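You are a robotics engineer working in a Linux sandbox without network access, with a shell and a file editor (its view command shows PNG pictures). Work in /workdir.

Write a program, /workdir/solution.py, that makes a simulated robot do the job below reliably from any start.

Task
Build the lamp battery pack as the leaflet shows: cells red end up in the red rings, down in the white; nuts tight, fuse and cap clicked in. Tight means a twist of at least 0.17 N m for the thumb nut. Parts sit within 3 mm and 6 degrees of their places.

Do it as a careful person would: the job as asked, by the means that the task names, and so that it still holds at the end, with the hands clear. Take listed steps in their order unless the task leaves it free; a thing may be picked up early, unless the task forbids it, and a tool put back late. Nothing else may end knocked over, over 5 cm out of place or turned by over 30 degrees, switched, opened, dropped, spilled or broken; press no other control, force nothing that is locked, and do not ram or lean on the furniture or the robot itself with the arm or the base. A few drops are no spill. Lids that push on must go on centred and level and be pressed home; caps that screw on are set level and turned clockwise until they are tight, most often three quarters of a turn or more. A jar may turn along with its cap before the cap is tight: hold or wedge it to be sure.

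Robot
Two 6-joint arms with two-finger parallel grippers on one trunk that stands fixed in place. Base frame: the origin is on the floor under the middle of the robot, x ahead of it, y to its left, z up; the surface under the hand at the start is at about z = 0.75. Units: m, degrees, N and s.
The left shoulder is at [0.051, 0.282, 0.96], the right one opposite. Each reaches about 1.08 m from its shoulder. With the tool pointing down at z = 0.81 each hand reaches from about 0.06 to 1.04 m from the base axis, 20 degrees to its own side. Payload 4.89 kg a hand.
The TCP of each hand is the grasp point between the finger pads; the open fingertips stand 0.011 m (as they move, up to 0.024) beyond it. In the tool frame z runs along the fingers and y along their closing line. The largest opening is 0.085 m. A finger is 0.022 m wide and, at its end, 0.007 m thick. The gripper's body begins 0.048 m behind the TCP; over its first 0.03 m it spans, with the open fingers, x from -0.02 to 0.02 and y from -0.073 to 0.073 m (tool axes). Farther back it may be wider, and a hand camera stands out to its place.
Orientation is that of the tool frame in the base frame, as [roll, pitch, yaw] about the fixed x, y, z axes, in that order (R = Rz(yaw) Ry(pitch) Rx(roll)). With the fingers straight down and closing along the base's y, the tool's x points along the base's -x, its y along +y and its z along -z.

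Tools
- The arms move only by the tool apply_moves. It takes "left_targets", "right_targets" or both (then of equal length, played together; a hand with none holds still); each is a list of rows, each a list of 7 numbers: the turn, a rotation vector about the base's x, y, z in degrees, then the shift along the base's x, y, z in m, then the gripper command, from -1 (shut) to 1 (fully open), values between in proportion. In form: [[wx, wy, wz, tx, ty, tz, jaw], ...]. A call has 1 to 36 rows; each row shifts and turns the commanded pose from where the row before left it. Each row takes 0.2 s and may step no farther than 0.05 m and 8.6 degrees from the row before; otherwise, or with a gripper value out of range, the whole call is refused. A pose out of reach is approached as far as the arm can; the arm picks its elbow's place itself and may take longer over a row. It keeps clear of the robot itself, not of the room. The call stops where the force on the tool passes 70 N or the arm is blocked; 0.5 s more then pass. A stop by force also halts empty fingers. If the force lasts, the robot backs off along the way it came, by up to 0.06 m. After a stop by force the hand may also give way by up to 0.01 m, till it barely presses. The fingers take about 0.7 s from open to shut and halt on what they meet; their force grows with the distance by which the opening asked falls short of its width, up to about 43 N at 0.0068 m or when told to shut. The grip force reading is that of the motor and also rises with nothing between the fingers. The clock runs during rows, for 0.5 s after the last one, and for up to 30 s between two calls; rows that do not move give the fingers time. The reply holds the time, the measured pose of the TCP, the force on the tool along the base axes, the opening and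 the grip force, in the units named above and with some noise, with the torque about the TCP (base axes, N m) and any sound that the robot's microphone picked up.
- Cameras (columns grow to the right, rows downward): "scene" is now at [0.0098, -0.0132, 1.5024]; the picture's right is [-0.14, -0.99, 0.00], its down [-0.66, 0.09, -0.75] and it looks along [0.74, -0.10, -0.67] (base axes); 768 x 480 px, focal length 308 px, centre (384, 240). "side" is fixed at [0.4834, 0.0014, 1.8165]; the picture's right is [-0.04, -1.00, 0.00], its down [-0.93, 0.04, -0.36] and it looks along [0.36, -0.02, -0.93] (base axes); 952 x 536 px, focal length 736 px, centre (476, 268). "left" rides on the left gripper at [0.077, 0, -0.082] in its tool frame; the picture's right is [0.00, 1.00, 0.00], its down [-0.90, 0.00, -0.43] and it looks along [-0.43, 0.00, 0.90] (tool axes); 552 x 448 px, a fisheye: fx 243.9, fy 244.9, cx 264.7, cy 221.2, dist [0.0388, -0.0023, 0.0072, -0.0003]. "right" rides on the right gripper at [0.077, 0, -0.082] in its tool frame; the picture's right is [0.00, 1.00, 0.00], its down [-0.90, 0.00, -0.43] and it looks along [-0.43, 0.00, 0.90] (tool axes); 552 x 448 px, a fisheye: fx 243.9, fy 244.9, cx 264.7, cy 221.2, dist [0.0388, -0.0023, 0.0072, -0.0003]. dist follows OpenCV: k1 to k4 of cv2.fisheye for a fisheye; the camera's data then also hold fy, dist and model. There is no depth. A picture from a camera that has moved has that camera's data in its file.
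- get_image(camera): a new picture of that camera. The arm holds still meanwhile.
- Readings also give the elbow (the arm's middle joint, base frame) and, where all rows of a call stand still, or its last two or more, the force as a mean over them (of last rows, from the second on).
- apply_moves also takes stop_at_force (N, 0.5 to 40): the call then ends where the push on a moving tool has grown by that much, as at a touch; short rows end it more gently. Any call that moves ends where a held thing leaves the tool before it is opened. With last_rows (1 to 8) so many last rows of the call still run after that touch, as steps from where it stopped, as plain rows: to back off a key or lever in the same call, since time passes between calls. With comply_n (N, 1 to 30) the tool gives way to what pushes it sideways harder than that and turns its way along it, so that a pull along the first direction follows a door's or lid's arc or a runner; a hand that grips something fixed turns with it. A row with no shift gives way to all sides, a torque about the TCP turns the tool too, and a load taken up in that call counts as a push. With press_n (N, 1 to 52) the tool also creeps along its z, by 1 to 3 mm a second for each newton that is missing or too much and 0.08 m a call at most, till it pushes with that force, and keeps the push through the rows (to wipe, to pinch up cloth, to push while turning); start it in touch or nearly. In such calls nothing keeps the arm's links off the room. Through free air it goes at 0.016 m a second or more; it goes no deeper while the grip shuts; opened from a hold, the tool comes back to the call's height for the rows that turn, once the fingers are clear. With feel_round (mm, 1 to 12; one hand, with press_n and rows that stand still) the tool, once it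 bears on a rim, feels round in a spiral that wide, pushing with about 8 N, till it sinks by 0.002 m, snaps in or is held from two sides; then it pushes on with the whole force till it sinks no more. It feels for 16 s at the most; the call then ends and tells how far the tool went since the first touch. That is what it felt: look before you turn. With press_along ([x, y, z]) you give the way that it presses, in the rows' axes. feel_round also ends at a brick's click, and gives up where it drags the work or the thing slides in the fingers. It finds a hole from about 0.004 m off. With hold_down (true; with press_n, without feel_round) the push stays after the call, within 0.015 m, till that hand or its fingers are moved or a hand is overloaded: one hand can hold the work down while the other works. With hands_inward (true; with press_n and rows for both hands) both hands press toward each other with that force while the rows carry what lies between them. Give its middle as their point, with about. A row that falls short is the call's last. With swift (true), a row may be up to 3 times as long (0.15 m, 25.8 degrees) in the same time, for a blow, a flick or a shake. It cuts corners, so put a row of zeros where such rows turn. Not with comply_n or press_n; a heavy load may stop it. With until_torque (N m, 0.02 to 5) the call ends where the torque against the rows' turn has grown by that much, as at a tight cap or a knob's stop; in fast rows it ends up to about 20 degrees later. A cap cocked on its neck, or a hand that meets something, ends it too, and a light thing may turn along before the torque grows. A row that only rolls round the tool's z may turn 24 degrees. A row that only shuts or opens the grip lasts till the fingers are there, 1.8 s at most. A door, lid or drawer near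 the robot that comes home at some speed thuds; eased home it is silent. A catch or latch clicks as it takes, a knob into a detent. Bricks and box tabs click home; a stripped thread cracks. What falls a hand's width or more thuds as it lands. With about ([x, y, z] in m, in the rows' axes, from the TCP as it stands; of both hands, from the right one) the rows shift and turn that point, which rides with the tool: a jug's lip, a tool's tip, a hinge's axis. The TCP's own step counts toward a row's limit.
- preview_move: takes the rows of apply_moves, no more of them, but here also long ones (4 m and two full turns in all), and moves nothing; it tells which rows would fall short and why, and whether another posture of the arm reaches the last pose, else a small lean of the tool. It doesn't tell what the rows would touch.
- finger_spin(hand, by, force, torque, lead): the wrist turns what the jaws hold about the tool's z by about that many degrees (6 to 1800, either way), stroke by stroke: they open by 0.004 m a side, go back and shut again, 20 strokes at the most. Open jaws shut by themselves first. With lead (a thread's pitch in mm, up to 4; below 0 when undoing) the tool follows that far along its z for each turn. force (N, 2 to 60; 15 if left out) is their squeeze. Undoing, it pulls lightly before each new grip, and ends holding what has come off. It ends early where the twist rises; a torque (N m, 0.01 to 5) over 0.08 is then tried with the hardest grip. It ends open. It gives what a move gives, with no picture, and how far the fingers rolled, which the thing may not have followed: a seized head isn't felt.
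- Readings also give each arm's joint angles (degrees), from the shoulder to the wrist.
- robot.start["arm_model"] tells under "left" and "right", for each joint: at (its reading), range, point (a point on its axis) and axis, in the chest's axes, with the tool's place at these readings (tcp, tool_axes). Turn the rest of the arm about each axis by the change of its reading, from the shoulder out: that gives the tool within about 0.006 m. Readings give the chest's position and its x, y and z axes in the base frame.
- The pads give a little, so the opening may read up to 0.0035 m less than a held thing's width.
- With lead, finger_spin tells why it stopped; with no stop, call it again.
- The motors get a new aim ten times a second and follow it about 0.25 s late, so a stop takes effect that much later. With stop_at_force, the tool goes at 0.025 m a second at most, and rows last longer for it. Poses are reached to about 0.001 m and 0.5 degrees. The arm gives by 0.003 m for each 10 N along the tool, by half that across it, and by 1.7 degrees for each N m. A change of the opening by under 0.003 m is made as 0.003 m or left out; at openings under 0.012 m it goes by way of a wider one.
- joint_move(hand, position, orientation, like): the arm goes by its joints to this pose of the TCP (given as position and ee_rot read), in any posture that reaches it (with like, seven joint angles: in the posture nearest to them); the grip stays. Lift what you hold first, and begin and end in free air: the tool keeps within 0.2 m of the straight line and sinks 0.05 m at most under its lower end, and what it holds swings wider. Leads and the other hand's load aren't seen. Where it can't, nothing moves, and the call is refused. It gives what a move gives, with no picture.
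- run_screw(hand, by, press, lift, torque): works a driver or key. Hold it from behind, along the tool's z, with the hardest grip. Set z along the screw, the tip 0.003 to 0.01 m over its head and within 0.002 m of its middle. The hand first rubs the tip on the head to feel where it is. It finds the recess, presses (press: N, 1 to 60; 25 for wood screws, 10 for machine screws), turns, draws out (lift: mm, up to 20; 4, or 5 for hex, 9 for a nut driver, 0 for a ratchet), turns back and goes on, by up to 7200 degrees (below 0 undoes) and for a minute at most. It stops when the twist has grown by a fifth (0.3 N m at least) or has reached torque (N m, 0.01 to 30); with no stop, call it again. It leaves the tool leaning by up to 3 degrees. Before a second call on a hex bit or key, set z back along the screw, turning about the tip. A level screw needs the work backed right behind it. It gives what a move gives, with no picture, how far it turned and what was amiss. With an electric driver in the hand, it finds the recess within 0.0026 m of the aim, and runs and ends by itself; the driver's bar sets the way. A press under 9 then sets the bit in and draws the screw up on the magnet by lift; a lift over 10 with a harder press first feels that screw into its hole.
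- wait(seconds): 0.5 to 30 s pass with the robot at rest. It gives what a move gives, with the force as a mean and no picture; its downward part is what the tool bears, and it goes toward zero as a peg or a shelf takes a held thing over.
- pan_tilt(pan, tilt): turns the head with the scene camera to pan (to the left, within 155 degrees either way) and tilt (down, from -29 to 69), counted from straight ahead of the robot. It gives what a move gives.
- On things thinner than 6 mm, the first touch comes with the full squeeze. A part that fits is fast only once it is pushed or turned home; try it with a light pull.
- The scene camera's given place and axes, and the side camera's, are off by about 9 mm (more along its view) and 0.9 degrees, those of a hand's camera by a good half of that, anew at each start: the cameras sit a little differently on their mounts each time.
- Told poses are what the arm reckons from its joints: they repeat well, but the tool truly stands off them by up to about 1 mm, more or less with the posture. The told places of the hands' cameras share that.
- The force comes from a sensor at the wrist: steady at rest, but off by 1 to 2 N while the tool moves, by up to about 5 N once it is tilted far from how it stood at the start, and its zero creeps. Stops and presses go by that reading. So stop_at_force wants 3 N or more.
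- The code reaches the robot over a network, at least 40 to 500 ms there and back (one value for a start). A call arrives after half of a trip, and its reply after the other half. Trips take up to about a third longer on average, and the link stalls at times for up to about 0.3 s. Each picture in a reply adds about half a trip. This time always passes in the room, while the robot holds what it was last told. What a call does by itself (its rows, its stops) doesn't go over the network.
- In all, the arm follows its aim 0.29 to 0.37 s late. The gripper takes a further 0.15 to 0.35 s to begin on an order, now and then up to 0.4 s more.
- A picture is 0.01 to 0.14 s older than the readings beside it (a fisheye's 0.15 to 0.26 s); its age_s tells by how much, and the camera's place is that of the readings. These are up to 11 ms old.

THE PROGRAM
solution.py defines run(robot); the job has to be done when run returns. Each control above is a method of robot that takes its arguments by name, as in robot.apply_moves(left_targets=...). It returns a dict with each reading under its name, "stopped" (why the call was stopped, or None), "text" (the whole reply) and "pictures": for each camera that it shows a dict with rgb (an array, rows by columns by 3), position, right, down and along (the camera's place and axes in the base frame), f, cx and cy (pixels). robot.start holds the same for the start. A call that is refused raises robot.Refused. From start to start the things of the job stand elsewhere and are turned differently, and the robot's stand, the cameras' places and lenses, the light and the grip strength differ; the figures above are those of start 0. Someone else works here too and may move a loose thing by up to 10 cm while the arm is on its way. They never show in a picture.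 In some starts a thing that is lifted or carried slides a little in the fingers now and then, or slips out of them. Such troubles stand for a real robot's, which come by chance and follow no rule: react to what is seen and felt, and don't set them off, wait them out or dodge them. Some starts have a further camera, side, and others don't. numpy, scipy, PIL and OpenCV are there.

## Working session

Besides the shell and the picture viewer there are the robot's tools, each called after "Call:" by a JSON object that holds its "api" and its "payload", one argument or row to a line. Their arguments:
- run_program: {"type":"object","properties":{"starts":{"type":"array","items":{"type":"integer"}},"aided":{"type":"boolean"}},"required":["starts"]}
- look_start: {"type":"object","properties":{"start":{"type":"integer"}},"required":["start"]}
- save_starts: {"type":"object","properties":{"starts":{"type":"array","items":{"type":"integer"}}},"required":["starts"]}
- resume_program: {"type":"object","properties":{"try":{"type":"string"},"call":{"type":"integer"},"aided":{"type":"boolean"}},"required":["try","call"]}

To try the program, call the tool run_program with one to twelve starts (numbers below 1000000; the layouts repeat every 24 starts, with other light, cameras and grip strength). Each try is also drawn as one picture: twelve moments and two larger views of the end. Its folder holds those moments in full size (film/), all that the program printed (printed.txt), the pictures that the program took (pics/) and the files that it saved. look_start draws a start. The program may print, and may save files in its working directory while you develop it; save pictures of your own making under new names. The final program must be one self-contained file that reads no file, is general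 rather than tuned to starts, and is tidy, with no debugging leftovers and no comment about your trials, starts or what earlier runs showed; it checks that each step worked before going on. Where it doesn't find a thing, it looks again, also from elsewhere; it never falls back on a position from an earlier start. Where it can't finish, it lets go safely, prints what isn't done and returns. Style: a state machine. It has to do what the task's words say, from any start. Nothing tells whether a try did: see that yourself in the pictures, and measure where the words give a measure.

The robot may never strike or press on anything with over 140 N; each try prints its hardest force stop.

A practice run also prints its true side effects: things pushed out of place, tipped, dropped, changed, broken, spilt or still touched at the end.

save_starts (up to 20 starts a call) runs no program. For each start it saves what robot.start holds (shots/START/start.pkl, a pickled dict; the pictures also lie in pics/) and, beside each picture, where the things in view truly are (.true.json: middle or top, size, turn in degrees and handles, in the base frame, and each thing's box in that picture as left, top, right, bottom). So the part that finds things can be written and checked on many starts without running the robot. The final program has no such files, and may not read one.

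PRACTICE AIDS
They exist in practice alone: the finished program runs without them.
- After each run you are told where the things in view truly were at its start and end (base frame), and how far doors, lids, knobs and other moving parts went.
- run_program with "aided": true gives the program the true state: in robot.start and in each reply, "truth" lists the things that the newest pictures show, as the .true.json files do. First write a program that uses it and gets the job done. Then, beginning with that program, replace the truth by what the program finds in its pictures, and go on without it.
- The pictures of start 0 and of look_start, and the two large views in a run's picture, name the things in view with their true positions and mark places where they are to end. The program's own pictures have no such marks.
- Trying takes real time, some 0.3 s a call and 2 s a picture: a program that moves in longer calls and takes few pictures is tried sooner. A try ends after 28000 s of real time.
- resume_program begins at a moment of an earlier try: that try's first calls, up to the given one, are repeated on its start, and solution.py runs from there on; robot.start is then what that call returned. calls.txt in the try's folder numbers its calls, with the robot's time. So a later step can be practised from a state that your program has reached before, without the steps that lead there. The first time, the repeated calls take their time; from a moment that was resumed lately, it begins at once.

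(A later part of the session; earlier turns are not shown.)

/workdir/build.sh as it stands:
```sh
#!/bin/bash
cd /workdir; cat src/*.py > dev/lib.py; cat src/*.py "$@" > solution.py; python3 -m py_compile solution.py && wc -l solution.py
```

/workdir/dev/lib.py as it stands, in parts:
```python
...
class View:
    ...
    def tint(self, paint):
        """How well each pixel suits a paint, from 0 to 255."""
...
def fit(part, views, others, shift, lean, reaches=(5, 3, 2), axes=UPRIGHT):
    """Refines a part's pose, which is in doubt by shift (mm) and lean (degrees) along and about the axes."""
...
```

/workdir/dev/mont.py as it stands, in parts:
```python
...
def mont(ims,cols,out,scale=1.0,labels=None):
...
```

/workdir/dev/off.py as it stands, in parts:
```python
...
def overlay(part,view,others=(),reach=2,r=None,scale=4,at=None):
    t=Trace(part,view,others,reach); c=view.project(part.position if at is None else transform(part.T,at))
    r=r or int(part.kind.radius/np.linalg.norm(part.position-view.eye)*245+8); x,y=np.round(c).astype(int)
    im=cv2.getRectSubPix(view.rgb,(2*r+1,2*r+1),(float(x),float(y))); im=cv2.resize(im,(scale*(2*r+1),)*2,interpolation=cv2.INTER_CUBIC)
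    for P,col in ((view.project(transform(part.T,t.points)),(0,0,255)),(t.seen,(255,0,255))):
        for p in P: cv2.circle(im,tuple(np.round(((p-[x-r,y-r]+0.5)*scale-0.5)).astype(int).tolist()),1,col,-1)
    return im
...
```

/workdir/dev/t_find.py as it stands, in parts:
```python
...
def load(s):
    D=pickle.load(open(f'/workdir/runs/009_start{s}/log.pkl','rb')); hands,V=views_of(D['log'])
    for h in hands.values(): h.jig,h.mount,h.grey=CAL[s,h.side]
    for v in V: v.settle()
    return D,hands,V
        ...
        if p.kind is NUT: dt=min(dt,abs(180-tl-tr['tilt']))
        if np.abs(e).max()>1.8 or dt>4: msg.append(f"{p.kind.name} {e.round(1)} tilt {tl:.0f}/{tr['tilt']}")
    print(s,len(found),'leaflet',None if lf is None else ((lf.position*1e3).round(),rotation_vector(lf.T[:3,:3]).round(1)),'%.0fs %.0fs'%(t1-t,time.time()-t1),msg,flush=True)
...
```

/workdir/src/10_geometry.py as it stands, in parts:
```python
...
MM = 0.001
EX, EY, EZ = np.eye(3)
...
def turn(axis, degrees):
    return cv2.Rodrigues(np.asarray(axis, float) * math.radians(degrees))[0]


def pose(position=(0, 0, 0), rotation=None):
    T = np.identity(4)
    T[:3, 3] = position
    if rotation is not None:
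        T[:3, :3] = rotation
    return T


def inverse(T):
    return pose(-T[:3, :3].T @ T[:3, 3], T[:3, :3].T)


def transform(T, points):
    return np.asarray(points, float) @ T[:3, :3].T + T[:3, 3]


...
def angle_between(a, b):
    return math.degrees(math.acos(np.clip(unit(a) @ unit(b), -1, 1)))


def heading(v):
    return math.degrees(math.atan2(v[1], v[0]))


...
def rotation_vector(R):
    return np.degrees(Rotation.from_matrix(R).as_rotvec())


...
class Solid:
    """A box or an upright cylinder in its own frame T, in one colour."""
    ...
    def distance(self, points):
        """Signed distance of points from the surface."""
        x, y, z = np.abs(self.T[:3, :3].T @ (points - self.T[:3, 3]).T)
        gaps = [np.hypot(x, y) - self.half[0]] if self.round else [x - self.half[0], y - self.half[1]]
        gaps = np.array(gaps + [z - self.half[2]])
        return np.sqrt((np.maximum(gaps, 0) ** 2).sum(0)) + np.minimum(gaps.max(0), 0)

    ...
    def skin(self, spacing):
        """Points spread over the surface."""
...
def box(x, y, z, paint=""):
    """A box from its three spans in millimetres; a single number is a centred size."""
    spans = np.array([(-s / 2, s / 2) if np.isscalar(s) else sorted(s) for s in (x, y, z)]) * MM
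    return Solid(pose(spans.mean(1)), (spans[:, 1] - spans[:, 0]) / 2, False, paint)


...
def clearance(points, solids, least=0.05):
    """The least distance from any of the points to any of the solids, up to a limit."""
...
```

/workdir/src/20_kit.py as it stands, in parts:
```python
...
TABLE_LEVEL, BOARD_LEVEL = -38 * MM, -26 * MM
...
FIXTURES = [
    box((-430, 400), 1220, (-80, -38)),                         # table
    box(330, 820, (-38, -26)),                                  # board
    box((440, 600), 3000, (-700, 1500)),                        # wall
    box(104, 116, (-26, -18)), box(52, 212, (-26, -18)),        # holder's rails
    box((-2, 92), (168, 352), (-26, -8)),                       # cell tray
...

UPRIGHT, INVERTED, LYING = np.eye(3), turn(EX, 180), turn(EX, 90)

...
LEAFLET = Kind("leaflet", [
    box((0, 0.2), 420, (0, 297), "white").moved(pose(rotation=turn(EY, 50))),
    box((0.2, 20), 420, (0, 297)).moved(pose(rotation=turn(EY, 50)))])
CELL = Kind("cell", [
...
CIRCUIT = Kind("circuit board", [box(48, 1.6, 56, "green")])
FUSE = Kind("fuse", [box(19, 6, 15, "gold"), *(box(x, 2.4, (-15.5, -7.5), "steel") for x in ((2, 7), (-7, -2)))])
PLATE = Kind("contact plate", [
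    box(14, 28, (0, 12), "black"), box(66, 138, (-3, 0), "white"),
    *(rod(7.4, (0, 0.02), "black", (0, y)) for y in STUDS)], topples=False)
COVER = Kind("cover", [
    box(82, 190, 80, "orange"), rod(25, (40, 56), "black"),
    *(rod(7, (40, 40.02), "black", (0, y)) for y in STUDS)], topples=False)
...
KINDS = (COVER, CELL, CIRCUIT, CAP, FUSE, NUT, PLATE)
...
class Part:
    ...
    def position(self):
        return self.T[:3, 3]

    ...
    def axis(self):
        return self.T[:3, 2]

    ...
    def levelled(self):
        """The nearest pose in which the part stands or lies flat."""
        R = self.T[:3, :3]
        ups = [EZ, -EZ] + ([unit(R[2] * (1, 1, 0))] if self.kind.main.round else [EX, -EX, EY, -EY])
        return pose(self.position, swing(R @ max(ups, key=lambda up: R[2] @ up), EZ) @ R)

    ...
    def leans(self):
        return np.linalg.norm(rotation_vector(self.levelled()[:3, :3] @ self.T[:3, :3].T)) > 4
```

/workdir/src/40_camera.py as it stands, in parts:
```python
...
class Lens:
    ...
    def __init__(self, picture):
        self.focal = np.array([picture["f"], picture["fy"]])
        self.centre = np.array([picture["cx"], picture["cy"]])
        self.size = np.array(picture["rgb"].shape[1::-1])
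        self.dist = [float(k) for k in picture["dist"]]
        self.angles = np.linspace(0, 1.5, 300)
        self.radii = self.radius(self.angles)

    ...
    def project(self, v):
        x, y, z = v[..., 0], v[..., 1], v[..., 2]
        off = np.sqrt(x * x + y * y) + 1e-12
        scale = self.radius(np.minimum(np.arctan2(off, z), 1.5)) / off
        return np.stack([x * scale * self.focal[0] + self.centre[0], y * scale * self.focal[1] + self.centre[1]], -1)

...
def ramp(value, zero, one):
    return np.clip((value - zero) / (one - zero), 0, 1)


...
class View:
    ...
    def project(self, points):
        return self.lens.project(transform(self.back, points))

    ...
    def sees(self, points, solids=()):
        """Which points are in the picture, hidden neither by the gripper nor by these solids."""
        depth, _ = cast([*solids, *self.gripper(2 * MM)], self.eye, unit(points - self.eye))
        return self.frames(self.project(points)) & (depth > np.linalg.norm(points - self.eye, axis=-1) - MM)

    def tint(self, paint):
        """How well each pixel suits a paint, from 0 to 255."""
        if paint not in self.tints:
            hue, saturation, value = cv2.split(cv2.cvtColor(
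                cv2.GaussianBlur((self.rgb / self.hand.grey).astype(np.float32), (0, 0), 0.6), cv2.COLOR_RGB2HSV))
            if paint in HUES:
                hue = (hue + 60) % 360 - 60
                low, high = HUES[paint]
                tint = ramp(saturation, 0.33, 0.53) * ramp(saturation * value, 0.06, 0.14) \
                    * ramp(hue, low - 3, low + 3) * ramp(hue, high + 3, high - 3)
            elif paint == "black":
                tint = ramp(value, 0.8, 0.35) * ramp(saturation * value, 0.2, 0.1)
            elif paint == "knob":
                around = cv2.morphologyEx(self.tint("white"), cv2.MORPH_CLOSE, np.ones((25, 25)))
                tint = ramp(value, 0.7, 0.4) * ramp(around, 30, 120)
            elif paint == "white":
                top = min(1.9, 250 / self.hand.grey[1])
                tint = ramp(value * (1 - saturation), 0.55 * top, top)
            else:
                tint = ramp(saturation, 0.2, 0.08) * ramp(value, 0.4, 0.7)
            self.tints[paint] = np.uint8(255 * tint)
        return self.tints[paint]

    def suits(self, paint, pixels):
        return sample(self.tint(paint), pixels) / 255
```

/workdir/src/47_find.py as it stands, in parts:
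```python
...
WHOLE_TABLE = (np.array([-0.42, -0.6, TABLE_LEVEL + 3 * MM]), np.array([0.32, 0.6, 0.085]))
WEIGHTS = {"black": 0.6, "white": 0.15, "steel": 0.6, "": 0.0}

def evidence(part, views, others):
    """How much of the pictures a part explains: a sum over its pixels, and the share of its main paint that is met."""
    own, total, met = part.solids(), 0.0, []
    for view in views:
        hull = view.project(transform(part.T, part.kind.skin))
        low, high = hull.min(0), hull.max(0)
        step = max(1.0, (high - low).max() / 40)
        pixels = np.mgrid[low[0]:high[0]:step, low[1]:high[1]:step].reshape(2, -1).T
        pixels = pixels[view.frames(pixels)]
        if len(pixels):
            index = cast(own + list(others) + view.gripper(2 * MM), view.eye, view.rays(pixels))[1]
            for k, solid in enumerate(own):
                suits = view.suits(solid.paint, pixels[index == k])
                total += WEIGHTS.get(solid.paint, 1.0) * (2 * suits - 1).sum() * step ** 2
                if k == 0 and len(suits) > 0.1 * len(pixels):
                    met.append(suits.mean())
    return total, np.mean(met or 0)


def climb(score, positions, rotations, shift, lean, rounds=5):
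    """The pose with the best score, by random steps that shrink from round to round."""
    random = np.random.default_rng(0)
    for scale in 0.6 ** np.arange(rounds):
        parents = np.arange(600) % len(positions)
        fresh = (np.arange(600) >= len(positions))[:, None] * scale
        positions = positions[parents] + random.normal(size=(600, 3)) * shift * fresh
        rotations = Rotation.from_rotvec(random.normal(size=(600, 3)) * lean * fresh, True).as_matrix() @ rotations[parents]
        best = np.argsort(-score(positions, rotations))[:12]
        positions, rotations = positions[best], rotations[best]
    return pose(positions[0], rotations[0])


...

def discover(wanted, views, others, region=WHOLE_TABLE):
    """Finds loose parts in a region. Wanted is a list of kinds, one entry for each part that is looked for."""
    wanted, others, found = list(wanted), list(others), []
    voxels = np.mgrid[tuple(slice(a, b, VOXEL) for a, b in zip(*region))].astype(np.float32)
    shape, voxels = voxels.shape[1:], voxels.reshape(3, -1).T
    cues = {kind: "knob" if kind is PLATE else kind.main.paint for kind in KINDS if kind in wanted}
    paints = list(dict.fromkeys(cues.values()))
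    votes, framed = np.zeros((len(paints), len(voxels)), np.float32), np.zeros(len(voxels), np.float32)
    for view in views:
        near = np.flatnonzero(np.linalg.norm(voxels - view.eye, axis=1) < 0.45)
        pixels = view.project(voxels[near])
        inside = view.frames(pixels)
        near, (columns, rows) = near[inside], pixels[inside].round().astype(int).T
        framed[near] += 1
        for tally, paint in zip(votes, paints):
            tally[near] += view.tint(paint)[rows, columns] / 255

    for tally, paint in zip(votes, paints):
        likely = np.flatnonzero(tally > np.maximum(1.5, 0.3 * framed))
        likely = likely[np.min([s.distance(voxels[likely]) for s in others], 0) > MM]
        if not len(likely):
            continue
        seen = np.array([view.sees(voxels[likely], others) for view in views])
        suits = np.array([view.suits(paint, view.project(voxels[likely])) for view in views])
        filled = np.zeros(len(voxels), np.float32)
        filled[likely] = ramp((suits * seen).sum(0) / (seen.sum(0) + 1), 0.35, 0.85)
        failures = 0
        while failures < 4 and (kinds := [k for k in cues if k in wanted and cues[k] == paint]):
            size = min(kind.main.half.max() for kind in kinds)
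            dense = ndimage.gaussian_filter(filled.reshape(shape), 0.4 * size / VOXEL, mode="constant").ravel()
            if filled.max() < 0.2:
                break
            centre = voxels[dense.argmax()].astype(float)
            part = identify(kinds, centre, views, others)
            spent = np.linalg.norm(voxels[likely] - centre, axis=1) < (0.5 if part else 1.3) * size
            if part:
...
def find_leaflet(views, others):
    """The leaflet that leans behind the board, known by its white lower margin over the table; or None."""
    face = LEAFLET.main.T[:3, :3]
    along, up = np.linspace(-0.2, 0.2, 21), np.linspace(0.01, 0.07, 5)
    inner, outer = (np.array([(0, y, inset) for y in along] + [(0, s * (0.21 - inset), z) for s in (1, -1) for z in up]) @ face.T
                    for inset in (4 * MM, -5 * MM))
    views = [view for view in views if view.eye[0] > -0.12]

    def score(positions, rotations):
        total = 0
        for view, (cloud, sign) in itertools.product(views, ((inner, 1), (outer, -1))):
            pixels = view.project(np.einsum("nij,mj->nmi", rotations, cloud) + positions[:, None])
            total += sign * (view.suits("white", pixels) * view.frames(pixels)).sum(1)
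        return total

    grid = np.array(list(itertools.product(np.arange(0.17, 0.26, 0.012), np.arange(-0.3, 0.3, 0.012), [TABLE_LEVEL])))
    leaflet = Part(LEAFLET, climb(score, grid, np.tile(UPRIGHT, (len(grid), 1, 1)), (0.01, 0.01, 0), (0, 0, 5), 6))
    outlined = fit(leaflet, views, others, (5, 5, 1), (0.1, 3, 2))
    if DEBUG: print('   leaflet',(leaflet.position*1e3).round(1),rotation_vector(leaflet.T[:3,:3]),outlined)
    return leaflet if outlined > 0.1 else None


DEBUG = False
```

```bash
cd /workdir; python3 - <<'E'
p='src/47_find.py'; s=open(p).read()
a=s.index('def climb('); b=s.index('def discover(')
s=s[:a]+'''def climb(score, positions, rotations, shift, lean, rounds=5, brood=360):
    """The pose with the best score, by random steps that shrink from round to round."""
    random = np.random.default_rng(0)
    for scale in 0.6 ** np.arange(rounds):
        parents = np.arange(brood) % len(positions)
        fresh = (np.arange(brood) >= len(positions))[:, None] * scale
        positions = positions[parents] + random.normal(size=(brood, 3)) * shift * fresh
        rotations = Rotation.from_rotvec(random.normal(size=(brood, 3)) * lean * fresh, True).as_matrix() @ rotations[parents]
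        best = np.argsort(-score(positions, rotations))[:12]
        positions, rotations = positions[best], rotations[best]
    return pose(positions[0], rotations[0])


def scattered(cloud, positions, rotations):
    """A cloud of points at each of many poses."""
    return cloud @ rotations.transpose(0, 2, 1) + positions[:, None]


def guesses(kind, centre, views):
    """Poses that fill a kind's paint about a point: standing and lying, flat and askew, either way up."""
    main = kind.main
    cloud = Solid(pose(), main.half, main.round).skin(main.half.max() / 2.5)
    shift = main.half.max() / 4 * np.array([1, 1, 0.6])
    ground = BOARD_LEVEL if FIXTURES[1].distance(np.array([[*centre[:2], BOARD_LEVEL]]))[0] < -0.0 else TABLE_LEVEL

    def score(positions, rotations):
        points = scattered(cloud, positions, rotations).astype(np.float32)
        sunk = np.maximum(ground - points[..., 2].min(1), 0)
        return np.mean([view.suits(main.paint, view.project(points)).mean(1) for view in views], 0) - 30 * sunk

    for attitude in (UPRIGHT, LYING, SIDEWAYS)[:1 + kind.topples * (2 - main.round)]:
        rotations = np.array([turn(EZ, yaw) @ attitude for yaw in range(0, 180, 15)])
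        poses = [climb(score, np.tile(centre, (12, 1)), rotations, shift, (0, 0, 10))]
        if kind.topples:
            poses.append(climb(score, poses[0][None, :3, 3], poses[0][None, :3, :3], shift / 3, 20))
        for T, flip in itertools.product(poses, (UPRIGHT, INVERTED)[:1 + kind.topples]):
            yield Part(kind, T @ pose(rotation=flip) @ inverse(main.T))


def refit(part, views, others, shift, reaches=(5, 3, 2)):
    """Fits a resting part, keeping it flat unless it clearly leans."""
    if part.leans:
        return fit(part, views, others, shift, 2 * shift, reaches)
    part.T = part.levelled()
    return fit(part, views, others, shift, (0.3, 0.3, 2 * shift), reaches)


def identify(kinds, centre, views, others):
    """The part that best accounts for a patch of paint about a point, or None."""
    views = sorted((v for v in views if v.sees(centre[None], others)[0]), key=lambda v: np.linalg.norm(v.eye - centre))[:7]
    verdicts = []
    for kind in kinds if len(views) > 1 else ():
        weighed = [(*evidence(part, views, others), part) for part in guesses(kind, centre, views)]
        parts = [part for _, painted, part in sorted(weighed, key=lambda entry: -entry[0]) if painted > 0.25]
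        for part in [p for p in parts if not p.leans][:2] + [p for p in parts if p.leans][:1]:
            outlined = refit(part, views, others, 6)
            total, painted = evidence(part, views, others)
            sunk = clearance(transform(part.T, kind.skin), FIXTURES[:2]) < -3 * MM or clearance(part.position[None], others) < 0
            if DEBUG: print('   ',kind.name,(part.position*1e3).round(1),round(angle_between(part.axis,EZ)),round(total),round(painted,2),round(outlined,2),'sunk'*int(sunk),len(views))
            if painted * outlined > 0.2 and outlined > 0.4 and total > 0 and not sunk:
                verdicts.append((total * outlined * (0.85 if part.leans else 1) * (1 + 0.03 * part.axis[2]), part))
    if DEBUG: print('  --',(centre*1e3).round())
    return max(verdicts, key=lambda verdict: verdict[0])[1] if verdicts else None


'''+s[b:]
s=s.replace('''    ground = BOARD_LEVEL if FIXTURES[1].distance(np.array([[*centre[:2], BOARD_LEVEL]]))[0] < -0.0 else TABLE_LEVEL
''','''    ground = BOARD_LEVEL if (np.abs(centre[:2]) < FIXTURES[1].half[:2] - kind.radius).all() else TABLE_LEVEL
''')
s=s.replace("others], 0) > MM]","others], 0) > (5 * MM if paint == \"knob\" else MM)]")
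s=s.replace("failures < 4","failures < 6")
s=s.replace('''view.project(np.einsum("nij,mj->nmi", rotations, cloud) + positions[:, None])''','view.project(scattered(cloud, positions, rotations))')
s=s.replace("(0, 0, 5), 6))","(0, 0, 5), 6, 600))")
open(p,'w').write(s)
p='src/20_kit.py'; s=open(p).read()
s=s.replace("UPRIGHT, INVERTED, LYING = np.eye(3), turn(EX, 180), turn(EX, 90)","UPRIGHT, INVERTED, LYING, SIDEWAYS = np.eye(3), turn(EX, 180), turn(EX, 90), turn(EY, 90)")
open(p,'w').write(s)
p='src/40_camera.py'; s=open(p).read()
s=s.replace("return self.lens.project(transform(self.back, points))","back = self.back.astype(points.dtype)\n        return self.lens.project(points @ back[:3, :3].T + back[:3, 3])")
s=s.replace('''        self.focal = np.array([picture["f"], picture["fy"]])
        self.centre = np.array([picture["cx"], picture["cy"]])''','''        self.focal = float(picture["f"]), float(picture["fy"])
        self.centre = float(picture["cx"]), float(picture["cy"])''')
open(p,'w').write(s)
E
./build.sh; cd dev; (python3 t_find.py 12 > /tmp/o12.txt &  python3 t_find.py 3 > /tmp/o3.txt; wait); tail -qn1 /tmp/o12.txt /tmp/o3.txt; grep -h -A1 "contact" /tmp/o12.txt /tmp/o3.txt; grep "cell \[ *[12][0-9][0-9]" /tmp/o12.txt
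cat > v.py <<'E'
from t_find import *
D,hands,V=load(12)
F=pickle.load(open('found12.pkl','rb')); lf=Part(LEAFLET,F[-1][1])
ims=[overlay(lf,V[k],FIXTURES,3,r=200,scale=2,at=np.array([0.03,0,0.03])) for k in (13,27)]
mont(ims,2,'/workdir/pics/a.png',1)
E
python3 v.py
```

```text
970 solution.py
12 13 leaflet (array([203.,   0., -32.]), array([ 0.2, -0.4,  0.3])) 4s 64s ['cell [-160.   212.4   16.9] tilt 0/50', 'cell [-1.8  0.4  1.6] tilt 90/90', 'cell [-0.5 -0.1  2.2] tilt 180/180', 'cell [-0.9  0.   1.9] tilt 0/0', 'circuit board [4.2 1.3 2.7] tilt 90/2', 'MISSING contact plate', 'fuse [ 0.  -0.1  2.1] tilt 90/90']
3 13 leaflet (array([184., 115., -34.]), array([-0.1, -3.1,  0.1])) 3s 62s ['cell [-0.3  0.1  1.8] tilt 180/180', 'cell [-0.3  0.   1.9] tilt 0/0', 'MISSING circuit board', 'MISSING contact plate']
12 13 leaflet (array([203.,   0., -32.]), array([ 0.2, -0.4,  0.3])) 4s 64s ['cell [-160.   212.4   16.9] tilt 0/50', 'cell [-1.8  0.4  1.6] tilt 90/90', 'cell [-0.5 -0.1  2.2] tilt 180/180', 'cell [-0.9  0.   1.9] tilt 0/0', 'circuit board [4.2 1.3 2.7] tilt 90/2', 'MISSING contact plate', 'fuse [ 0.  -0.1  2.1] tilt 90/90']
--
3 13 leaflet (array([184., 115., -34.]), array([-0.1, -3.1,  0.1])) 3s 62s ['cell [-0.3  0.1  1.8] tilt 180/180', 'cell [-0.3  0.   1.9] tilt 0/0', 'MISSING circuit board', 'MISSING contact plate']
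    cell [209.2 284.1 -27.4] 90 2016 0.9 0.74  7
    cell [209.2 284.1 -27.4] 90 2016 0.9 0.74  7
    cell [210.8 283.2 -18. ] 123 78 0.64 0.34 sunk 7
    cell [178.6 -81.5 -13.9] 179 506 0.63 0.26 sunk 7
    cell [196.4 -82.6 -19.2] 90 646 0.68 0.33  7
    cell [173.3 -77.6 -12.5] 153 288 0.65 0.36 sunk 7
    cell [209.4 284.1 -27.8] 90 294 0.0 0.93 sunk 7
    cell [209.8 283.8 -26.1] 90 1909 0.86 0.86 sunk 7
    cell [206.6 280.3 -20.6] 118 356 0.75 0.23 sunk 7
```

View /workdir/pics/a.png

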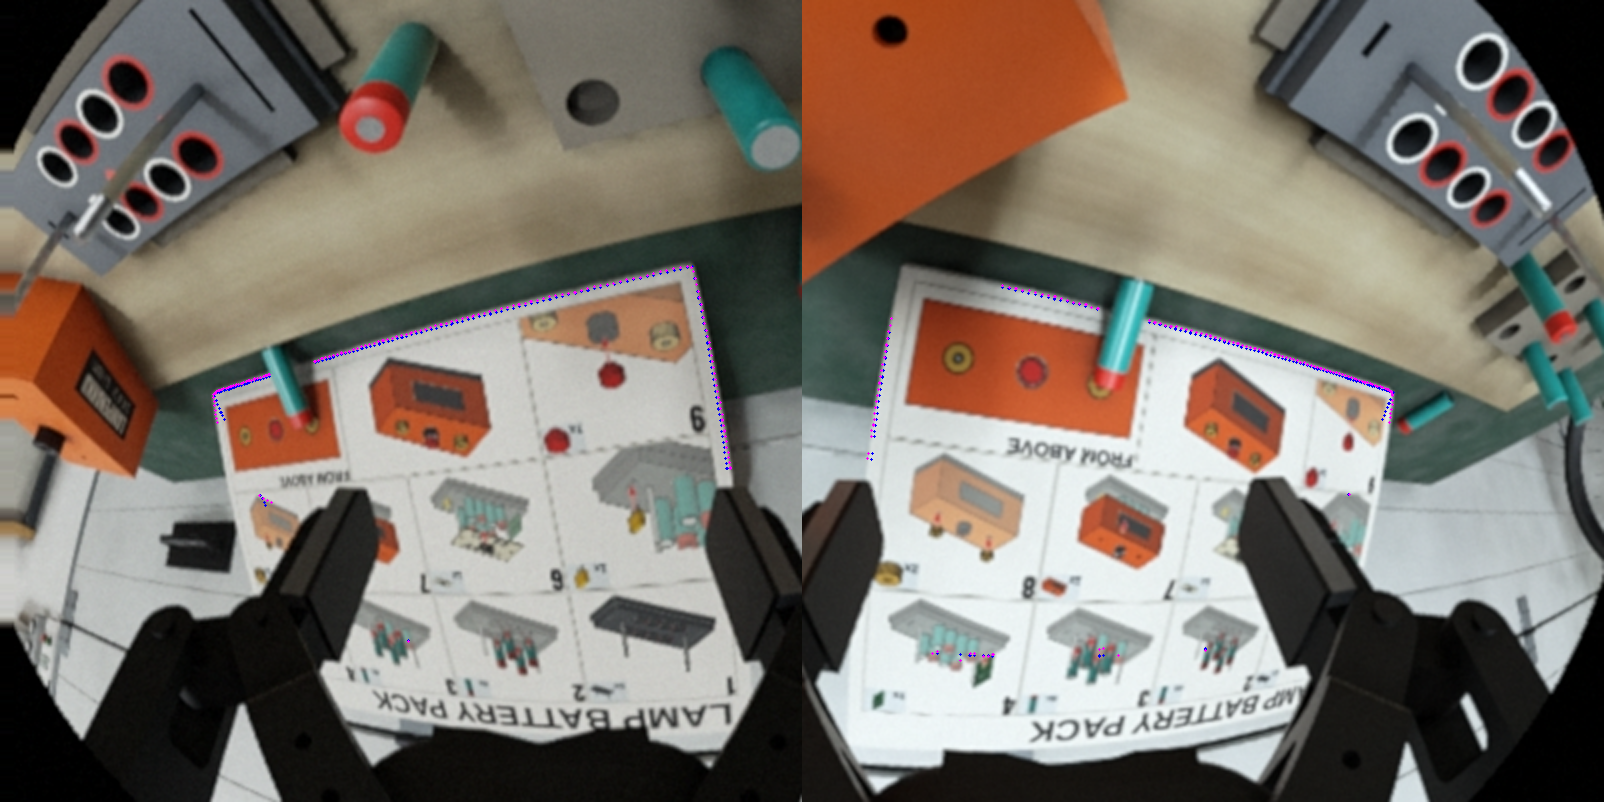

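```bash
cd /workdir/dev; grep -h -A1 "circuit" /tmp/o12.txt /tmp/o3.txt | grep -v leaflet; tail -8 /tmp/o3.txt | head -7
cat > v.py <<'E'
from t_find import *
for s in (12,3):
  D,hands,V=load(s)
  F=pickle.load(open(f'found{s}.pkl','rb'))
  vs=[v for v in V if v.eye[0]>-0.12]
  for lean in (-30,-20,-10,0):
    lf=Part(LEAFLET,F[-1][1]@pose(rotation=turn(EY,lean)))
    m=fit(lf,vs,FIXTURES,(5,5,5),(0.1,10,2),(8,5,3,2)); print(s,lean,(lf.position*1e3).round(1),rotation_vector(lf.T[:3,:3]),round(m,2))
D,hands,V=load(3)
ims=[]
for k in (14,22,23,26): 
    v=V[k]; ims+=[v.rgb,np.stack([v.tint('knob'),v.tint('white')//2,v.tint('black')//2],-1)]
mont(ims,4,'/workdir/pics/a.png',0.6)
E
python3 v.py
```

```text
    circuit board [-85.8 202.3   8.7] 90 1263 0.49 0.41  7
    circuit board [-85.8 202.3   8.7] 90 1265 0.49 0.41  7
    circuit board [-98.7 208.4   4.6] 60 -273 0.53 0.18 sunk 7
  -- [-92. 204.   9.]
--
--
    circuit board [-93.8 201.3  10. ] 90 1125 0.47 0.41  7
    circuit board [-93.8 201.3  10. ] 90 1125 0.47 0.41  7
    circuit board [-91.3 207.3  -1.7] 29 -1073 0.5 0.19 sunk 7
  -- [-92. 200.   9.]
    circuit board [-91.5 210.9   1. ] 90 -2012 0.32 0.05  7
    circuit board [-91.5 211.    1.2] 90 -2040 0.32 0.04  7
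    circuit board [-88.1 207.4  -1.5] 20 -921 0.39 0.22 sunk 7
  -- [-92. 232. -19.]
    circuit board [-86.8 197.5  16.2] 90 -32 0.38 0.25  7
    circuit board [-86.8 197.5  16.2] 90 -26 0.38 0.25  7
    circuit board [-86.3 190.2  17.2] 156 -2294 0.45 0.24  7
  -- [-88. 180.  41.]
--
  -- [-260. -264.  -31.]
  -- [ 180. -172.  -23.]
  -- [ 164. -152.  -11.]
  -- [ 200. -188.  -27.]
  -- [-132.  568.   33.]
  -- [-140.  584.   13.]
  -- [ 312. -448.   77.]
12 -30 [202.5   0.3 -33.5] [  0.09 -20.11   0.06] 0.84
12 -20 [202.5   0.3 -33.5] [  0.08 -20.11   0.06] 0.84
12 -10 [202.5   0.3 -33.5] [  0.08 -20.11   0.06] 0.84
12 0 [202.5   0.3 -33.5] [  0.08 -20.11   0.06] 0.84
3 -30 [183.2 117.6 -33.6] [  0.05 -20.27   0.16] 0.91
3 -20 [183.2 117.6 -33.6] [  0.05 -20.27   0.16] 0.91
3 -10 [183.2 117.6 -33.6] [  0.05 -20.27   0.16] 0.91
3 0 [183.2 117.6 -33.6] [  0.05 -20.27   0.16] 0.91
```

View /workdir/pics/a.png

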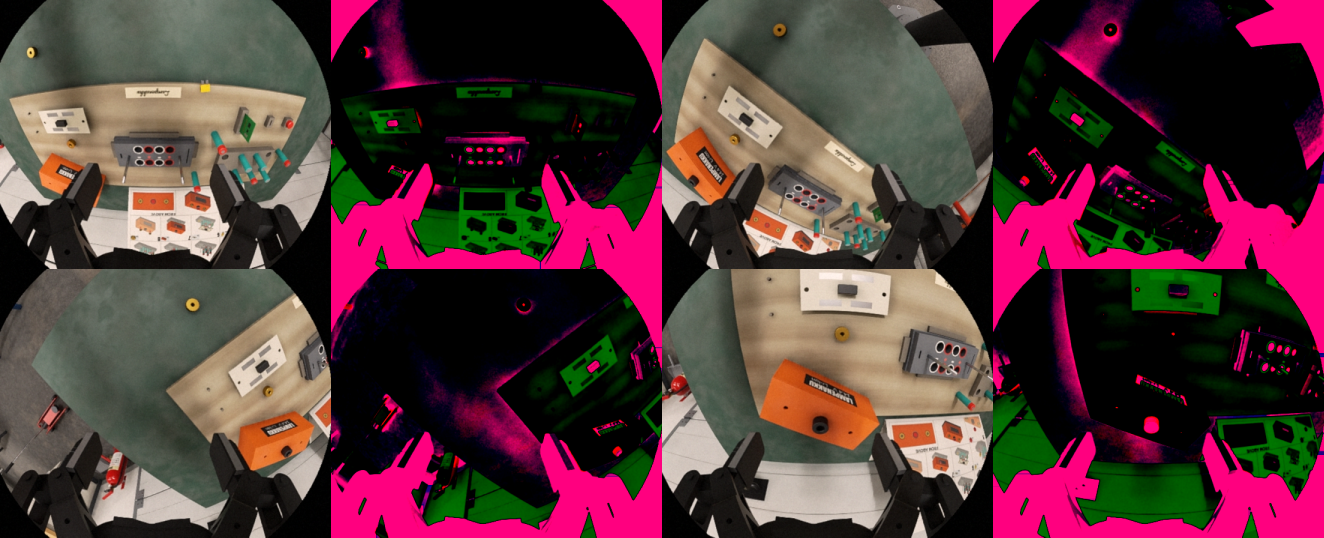

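```bash
cd /workdir; python3 - <<'E'
p='src/40_camera.py'; s=open(p).read()
s=s.replace("tint = ramp(value, 0.7, 0.4) * ramp(around, 30, 120)","tint = ramp(value, 1.1, 0.6) * ramp(around / 255, 0.1, 0.4)")
open(p,'w').write(s)
p='src/20_kit.py'; s=open(p).read()
s=s.replace("turn(EY, 50)","turn(EY, 30)").replace("box((0, 0.2), 420, (0, 297), \"white\")","box((0, 0.2), 420, (5, 302), \"white\")").replace("box((0.2, 20), 420, (0, 297))","box((0.2, 20), 420, (5, 302))")
open(p,'w').write(s)
p='src/47_find.py'; s=open(p).read()
s=s.replace("if not p.leans][:2]","if not p.leans][:2 if kind.main.round else 4]")
s=s.replace("np.linspace(0.01, 0.07, 5)","np.linspace(0.015, 0.075, 5)").replace("(0, y, inset) for y in along","(0, y, 5 * MM + inset) for y in along")
s=s.replace("(5, 5, 1), (0.1, 3, 2))","(5, 5, 1), (0.1, 3, 2), (8, 5, 3))")
open(p,'w').write(s)
p='dev/t_find.py'; s=open(p).read()
s=s.replace(">1.8 or",">2.5 or")
s=s.replace("        if np.abs(e)","        if p.kind in (FUSE,COVER,PLATE,CIRCUIT):\n            dy=heading(p.T[:3,0])-tr['yaw']; msg.append(f'{p.kind.name[:3]}{(dy+180)%360-180:.0f}'+(f'/{(heading(p.axis)-tr[\"yaw\"]+180)%360-180:.0f}' if p.kind is FUSE else ''))\n        if np.abs(e)")
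open(p,'w').write(s)
E
./build.sh; cd dev; export OMP_NUM_THREADS=1 OPENBLAS_NUM_THREADS=1; (python3 t_find.py 38 28 21 23 72 59 > /tmp/o12.txt &  python3 t_find.py 9 12 15 17 19 3 > /tmp/o3.txt; wait); cat /tmp/o12.txt /tmp/o3.txt | sed 's/array//g'
```

```text
970 solution.py
38 13 leaflet (([200.,  -0., -39.]), ([ 0.2, -0.3,  0.3])) 3s 55s ['cir89', 'MISSING contact plate', 'MISSING pack cover', 'fus-90/-180', 'thumb nut [ 128.5 -205.1   -0.8] tilt 2/0']
28 14 leaflet (([192.,  -6., -39.]), ([ 0. , -0.9, -1.8])) 3s 50s ['cir-90', 'MISSING contact plate', 'cov-90', 'fus-90/180']
21 13 leaflet (([182., -10., -38.]), ([-0.1, -0.2,  0.7])) 2s 54s ['cir-90', 'MISSING contact plate', 'cov-90', 'fus-158/-68', 'fuse [-0.9 -1.   0.5] tilt 90/98', 'thumb nut [ 133.3 -337.     1.9] tilt 0/0']
23 14 leaflet (([191.,  58., -38.]), ([ 0. , -0.4,  1.6])) 2s 45s ['cir90', 'MISSING contact plate', 'cov90', 'fus-89/-179']
72 14 leaflet (([ 189., -111.,  -38.]), ([ 0. , -0.4,  2.2])) 2s 42s ['cir90', 'MISSING contact plate', 'cov-90', 'fus89/179', 'thumb nut [ 3.   0.1 -0. ] tilt 135/41']
59 14 leaflet (([193.,  15., -38.]), ([ 0. , -0.2, -0.8])) 2s 38s ['cir-90', 'MISSING contact plate', 'cov-90', 'fus89/179']
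9 14 leaflet (([188.,  -1., -38.]), ([ 0. , -0.4,  0.9])) 3s 46s ['cir-90', 'MISSING contact plate', 'cov90', 'fus-87/-177']
12 14 leaflet (([200.,   0., -38.]), ([ 0.1, -0.1,  0.1])) 2s 51s ['cell [ 1.2 -1.5 -1.8] tilt 70/50', 'cir90', 'MISSING contact plate', 'cov90', 'fus88/178']
15 14 leaflet (([200.,   0., -39.]), ([ 0.1, -0.6,  0.1])) 3s 50s ['cell [-2.1 -0.9  2.6] tilt 89/90', 'cir90', 'MISSING contact plate', 'cov90', 'fus88/178']
17 14 leaflet (([189., -16., -38.]), ([-0. , -0.4,  2.1])) 2s 43s ['cir90', 'MISSING contact plate', 'cov-90', 'fus-89/-179']
19 14 leaflet (([195.,   7., -38.]), ([ 0. , -0.7, -0.7])) 2s 37s ['cir90', 'MISSING contact plate', 'cov-90', 'fus-91/179']
3 14 leaflet (([181., 118., -38.]), ([ 0. , -0.3,  0.2])) 2s 40s ['cir-90', 'MISSING contact plate', 'cov-90', 'fus47/-43']
```

```bash
cd /workdir/dev; export OMP_NUM_THREADS=1 OPENBLAS_NUM_THREADS=1; (python3 t_find.py 38 > /tmp/o12.txt &  python3 t_find.py 21 > /tmp/o3.txt; wait); grep -v "cell\|circuit\|cap" /tmp/o12.txt | uniq | tail -42; grep -v "cell\|circuit\|cap" /tmp/o3.txt | uniq| tail -36
cat > v.py <<'E'
from t_find import *
D,hands,V=load(38)
ims=[]
for k in (14,22,23,26): 
    v=V[k]; ims+=[v.rgb,np.stack([v.tint('knob'),v.tint('gold'),v.tint('orange')],-1)]
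mont(ims,4,'/workdir/pics/a.png',0.6)
E
python3 v.py
```

```text
    thumb nut [  -8.5 -287.1  -20.8] 2 1139 0.87 0.79  7
  -- [ -12. -284.  -19.]
    fuse [ -30.7 -416.7   13.3] 90 714 0.97 0.11  4
    fuse [ -28.9 -419.    11. ] 90 543 0.96 0.08  4
    fuse [ -34.6 -420.5   15. ] 0 407 0.91 0.13  4
    fuse [ -57.3 -407.6   24.7] 90 255 0.76 0.15  4
    fuse [ -29.5 -422.6   11.1] 35 415 0.98 0.21  4
    thumb nut [ -21.6 -418.7    6. ] 0 1052 0.91 0.15  4
    thumb nut [ -22.1 -418.1    6.6] 180 1064 0.91 0.15  4
    thumb nut [ -23.6 -419.1    5.1] 99 1022 0.97 0.14  4
  -- [ -36. -408.   21.]
    fuse [ -22.7 -421.1    7.8] 90 705 0.98 0.11  4
    fuse [ -26.  -419.3   10. ] 90 580 0.98 0.1  4
    fuse [ -34.7 -421.3    9.4] 0 427 0.92 0.1  4
    fuse [ -36.8 -420.3   10.2] 90 373 0.91 0.1  4
    fuse [ -20.3 -428.4    4. ] 34 400 0.98 0.26  4
    thumb nut [ -19.4 -421.5    2.7] 0 1028 0.9 0.16  4
    thumb nut [ -19.6 -421.3    3.1] 180 1029 0.9 0.16  4
    thumb nut [ -17.  -425.5   -1.7] 96 957 0.97 0.17  4
  -- [ -20. -416.   13.]
    fuse [-148.2  132.9  -23.9] 90 1268 0.88 0.71  7
    fuse [-147.8  132.9  -23.4] 90 926 0.87 0.47  7
    fuse [-149.3  132.6  -26.6] 0 600 0.89 0.41 sunk 7
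    fuse [-148.3  132.9  -24. ] 90 1270 0.88 0.7  7
    thumb nut [-148.5  134.9  -26.8] 90 902 0.75 0.36 sunk 7
    thumb nut [-148.2  133.1  -24.7] 91 849 0.71 0.71 sunk 7
  -- [-144.  132.  -19.]
    thumb nut [  92.2 -438.2   60.9] 0 1371 0.77 0.1  3
    thumb nut [  92.2 -438.2   60.9] 180 1371 0.77 0.1  3
    thumb nut [  87.2 -432.    69.6] 46 1333 0.93 0.17  3
  -- [  92. -432.   65.]
    thumb nut [  88.2 -451.3   58.5] 0 1535 0.86 0.15  3
    thumb nut [  88.2 -451.2   58.6] 180 1529 0.86 0.15  3
    thumb nut [ 100.5 -463.1   52.2] 40 896 0.9 0.4  3
  -- [  92. -468.   53.]
  -- [ -88. -216.   -7.]
  -- [ 176. -124.  -27.]
  -- [164. -88. -15.]
  -- [180. -68. -27.]
  -- [ 176. -156.  -27.]
  -- [ 160. -116.  -11.]
38 13 leaflet (array([200.,  -0., -39.]), array([ 0.2, -0.3,  0.3])) 2s 43s ['cir89', 'MISSING contact plate', 'MISSING pack cover', 'fus-90/-180', 'thumb nut [ 128.5 -205.1   -0.8] tilt 2/0']
    thumb nut [  52.7 -395.2  -15.3] 53 1282 0.89 0.5  5
  -- [  48. -396.  -15.]
    fuse [-64.8   5.8 -17.5] 90 507 0.53 0.55  7
    fuse [-65.    6.  -16.4] 0 66 0.52 0.3 sunk 7
    fuse [-64.    3.8 -12.3] 90 -293 0.44 0.14  7
    fuse [-64.3   5.6 -15.1] 180 -104 0.53 0.19  7
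    fuse [-65.1   6.4 -17.6] 64 -21 0.54 0.41  7
    thumb nut [-66.9   4.7 -17.2] 91 -468 0.42 0.29  7
    thumb nut [-66.8   4.7 -17.2] 89 -468 0.42 0.29  7
    thumb nut [-64.9   6.4 -18.3] 98 -146 0.48 0.4 sunk 7
  -- [-64.   8. -19.]
    thumb nut [218.8 -95.9   1. ] 90 59 0.65 0.89 sunk 7
    thumb nut [219.  -96.2   1.1] 90 31 0.0 0.86 sunk 7
    thumb nut [217.2 -92.1   5. ] 70 236 0.61 0.25 sunk 7
  -- [204. -92.   9.]
    thumb nut [  53.1 -394.9  -18. ] 0 1432 0.82 0.83 sunk 5
    thumb nut [  53.1 -394.9  -18. ] 180 1432 0.82 0.83 sunk 5
    thumb nut [  53.7 -394.3  -16.9] 72 892 0.86 0.78 sunk 5
  -- [  44. -388.    1.]
    thumb nut [-79.9 -56.5 -18.8] 90 604 0.55 0.23 sunk 7
    thumb nut [-79.9 -56.5 -18.8] 90 605 0.55 0.23 sunk 7
  -- [-76. -68. -19.]
    thumb nut [ 218.1 -178.7    1.6] 0 282 0.85 0.51 sunk 7
    thumb nut [ 218.1 -178.7    1.6] 180 280 0.85 0.51 sunk 7
    thumb nut [ 215.4 -175.8    3.5] 31 126 0.57 0.38 sunk 7
  -- [ 204. -176.    9.]
    thumb nut [-76.  -58.3 -21.6] 90 840 0.62 0.25 sunk 7
    thumb nut [-79.2 -58.3 -18.3] 41 999 0.61 0.43 sunk 7
  -- [-80. -52.  -3.]
  -- [ -88. -216.   -7.]
  -- [-24. -32.   9.]
  -- [16. 12.  9.]
  -- [-24.  12.   9.]
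  -- [ 16. -32.   9.]
  -- [ 92. 516.  73.]
21 13 leaflet (array([182., -10., -38.]), array([-0.1, -0.2,  0.7])) 2s 43s ['cir-90', 'MISSING contact plate', 'cov-90', 'fus-158/-68', 'fuse [-0.9 -1.   0.5] tilt 90/98', 'thumb nut [ 133.3 -337.     1.9] tilt 0/0']
```

View /workdir/pics/a.png

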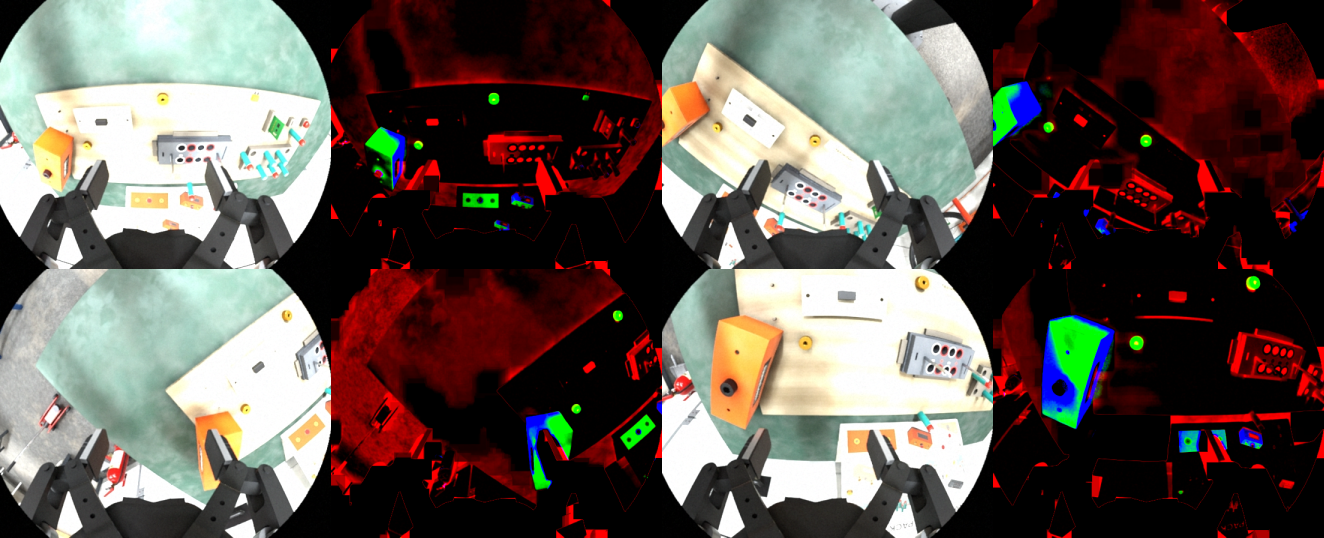

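```bash
cd /workdir; python3 - <<'E'
p='src/40_camera.py'; s=open(p).read()
s=s.replace('''                hue = (hue + 60) % 360 - 60
''','''                hue = (hue + 60) % 360 - 60
                hue *= 1 - 0.28 * (hue < 70) * ramp(np.float32(self.rgb[..., 0]), 240, 254)   # a clipped red yellows a hue
''')
open(p,'w').write(s)
p='src/20_kit.py'; s=open(p).read()
s=s.replace('box(14, 28, (0, 12), "black")','box(14, 28, (0, 12), "knob")')
open(p,'w').write(s)
p='src/47_find.py'; s=open(p).read()
s=s.replace("len(suits) > 0.1 * len(pixels)","len(suits) > 12").replace('WEIGHTS = {"black": 0.6,','WEIGHTS = {"black": 0.6,')
s=s.replace('''    cues = {kind: "knob" if kind is PLATE else kind.main.paint for kind in KINDS if kind in wanted}
    paints = list(dict.fromkeys(cues.values()))
''','''    paints = list(dict.fromkeys(kind.main.paint for kind in KINDS if kind in wanted))
''').replace("[k for k in cues if k in wanted and cues[k] == paint]","[k for k in KINDS if k in wanted and k.main.paint == paint]")
open(p,'w').write(s)
E
./build.sh; cd dev;  grep -v "cell\|circuit\|cap" /tmp/o3.txt | uniq| tail -62 | head -28
cat > v.py <<'E'
from t_find import *
ims=[]
for s,c in ((21,(-61,4,-18)),(21,(-80,-58,-20)),(3,(-163,101,-23))):
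    D,hands,V=load(s); c=np.array(c)*MM
    vs=sorted([v for v in V if v.sees(c[None],FIXTURES[:1])[0]],key=lambda v:np.linalg.norm(v.eye-c))[:7]
    for v in vs:
        x,y=v.project(c); ims.append(cv2.getRectSubPix(v.rgb,(56,56),(float(x),float(y))))
mont(ims,7,'/workdir/pics/a.png',3.5)
E
python3 v.py
```

```text
970 solution.py
  -- [  76. -236.   25.]
  -- [152. 268.  -3.]
  -- [ 12. 284.  13.]
  -- [ 76. 336.  13.]
  -- [120. 104.  -3.]
  -- [ 72. 236.  17.]
  -- [ 16. 236.  13.]
  -- [-40. 184.  -7.]
  -- [ 12. 376.  -3.]
  -- [-92. 204.   9.]
  -- [-92. 356.  -3.]
    fuse [-75.8 -56.2 -20.5] 90 494 0.61 0.27  7
    fuse [-81.2 -53.6 -20.4] 0 303 0.55 0.29 sunk 7
    fuse [-77.8 -53.8 -25.9] 0 422 0.65 0.34 sunk 7
    fuse [-81.4 -54.6 -19. ] 180 194 0.58 0.21  7
    fuse [-75.8 -56.3 -20.2] 113 436 0.61 0.26  7
    thumb nut [-79.9 -56.5 -18.8] 90 608 0.55 0.23 sunk 7
    thumb nut [-80.  -56.4 -18.6] 90 593 0.54 0.23 sunk 7
  -- [-80. -56. -15.]
    fuse [  50.6 -397.   -13.5] 90 809 0.89 0.38  5
    fuse [  51.5 -398.   -15. ] 90 719 0.88 0.36  5
    fuse [  48.5 -399.2  -18.1] 0 574 0.88 0.48 sunk 5
    fuse [  47.  -397.8  -18.4] 90 522 0.91 0.38  5
    fuse [  50.4 -398.   -16.4] 32 855 0.88 0.45 sunk 5
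    thumb nut [  53.3 -395.   -18.1] 0 1456 0.82 0.83  5
    thumb nut [  53.3 -395.   -18.1] 180 1456 0.82 0.82  5
    thumb nut [  52.7 -395.2  -15.3] 53 1282 0.89 0.5  5
  -- [  48. -396.  -15.]
```

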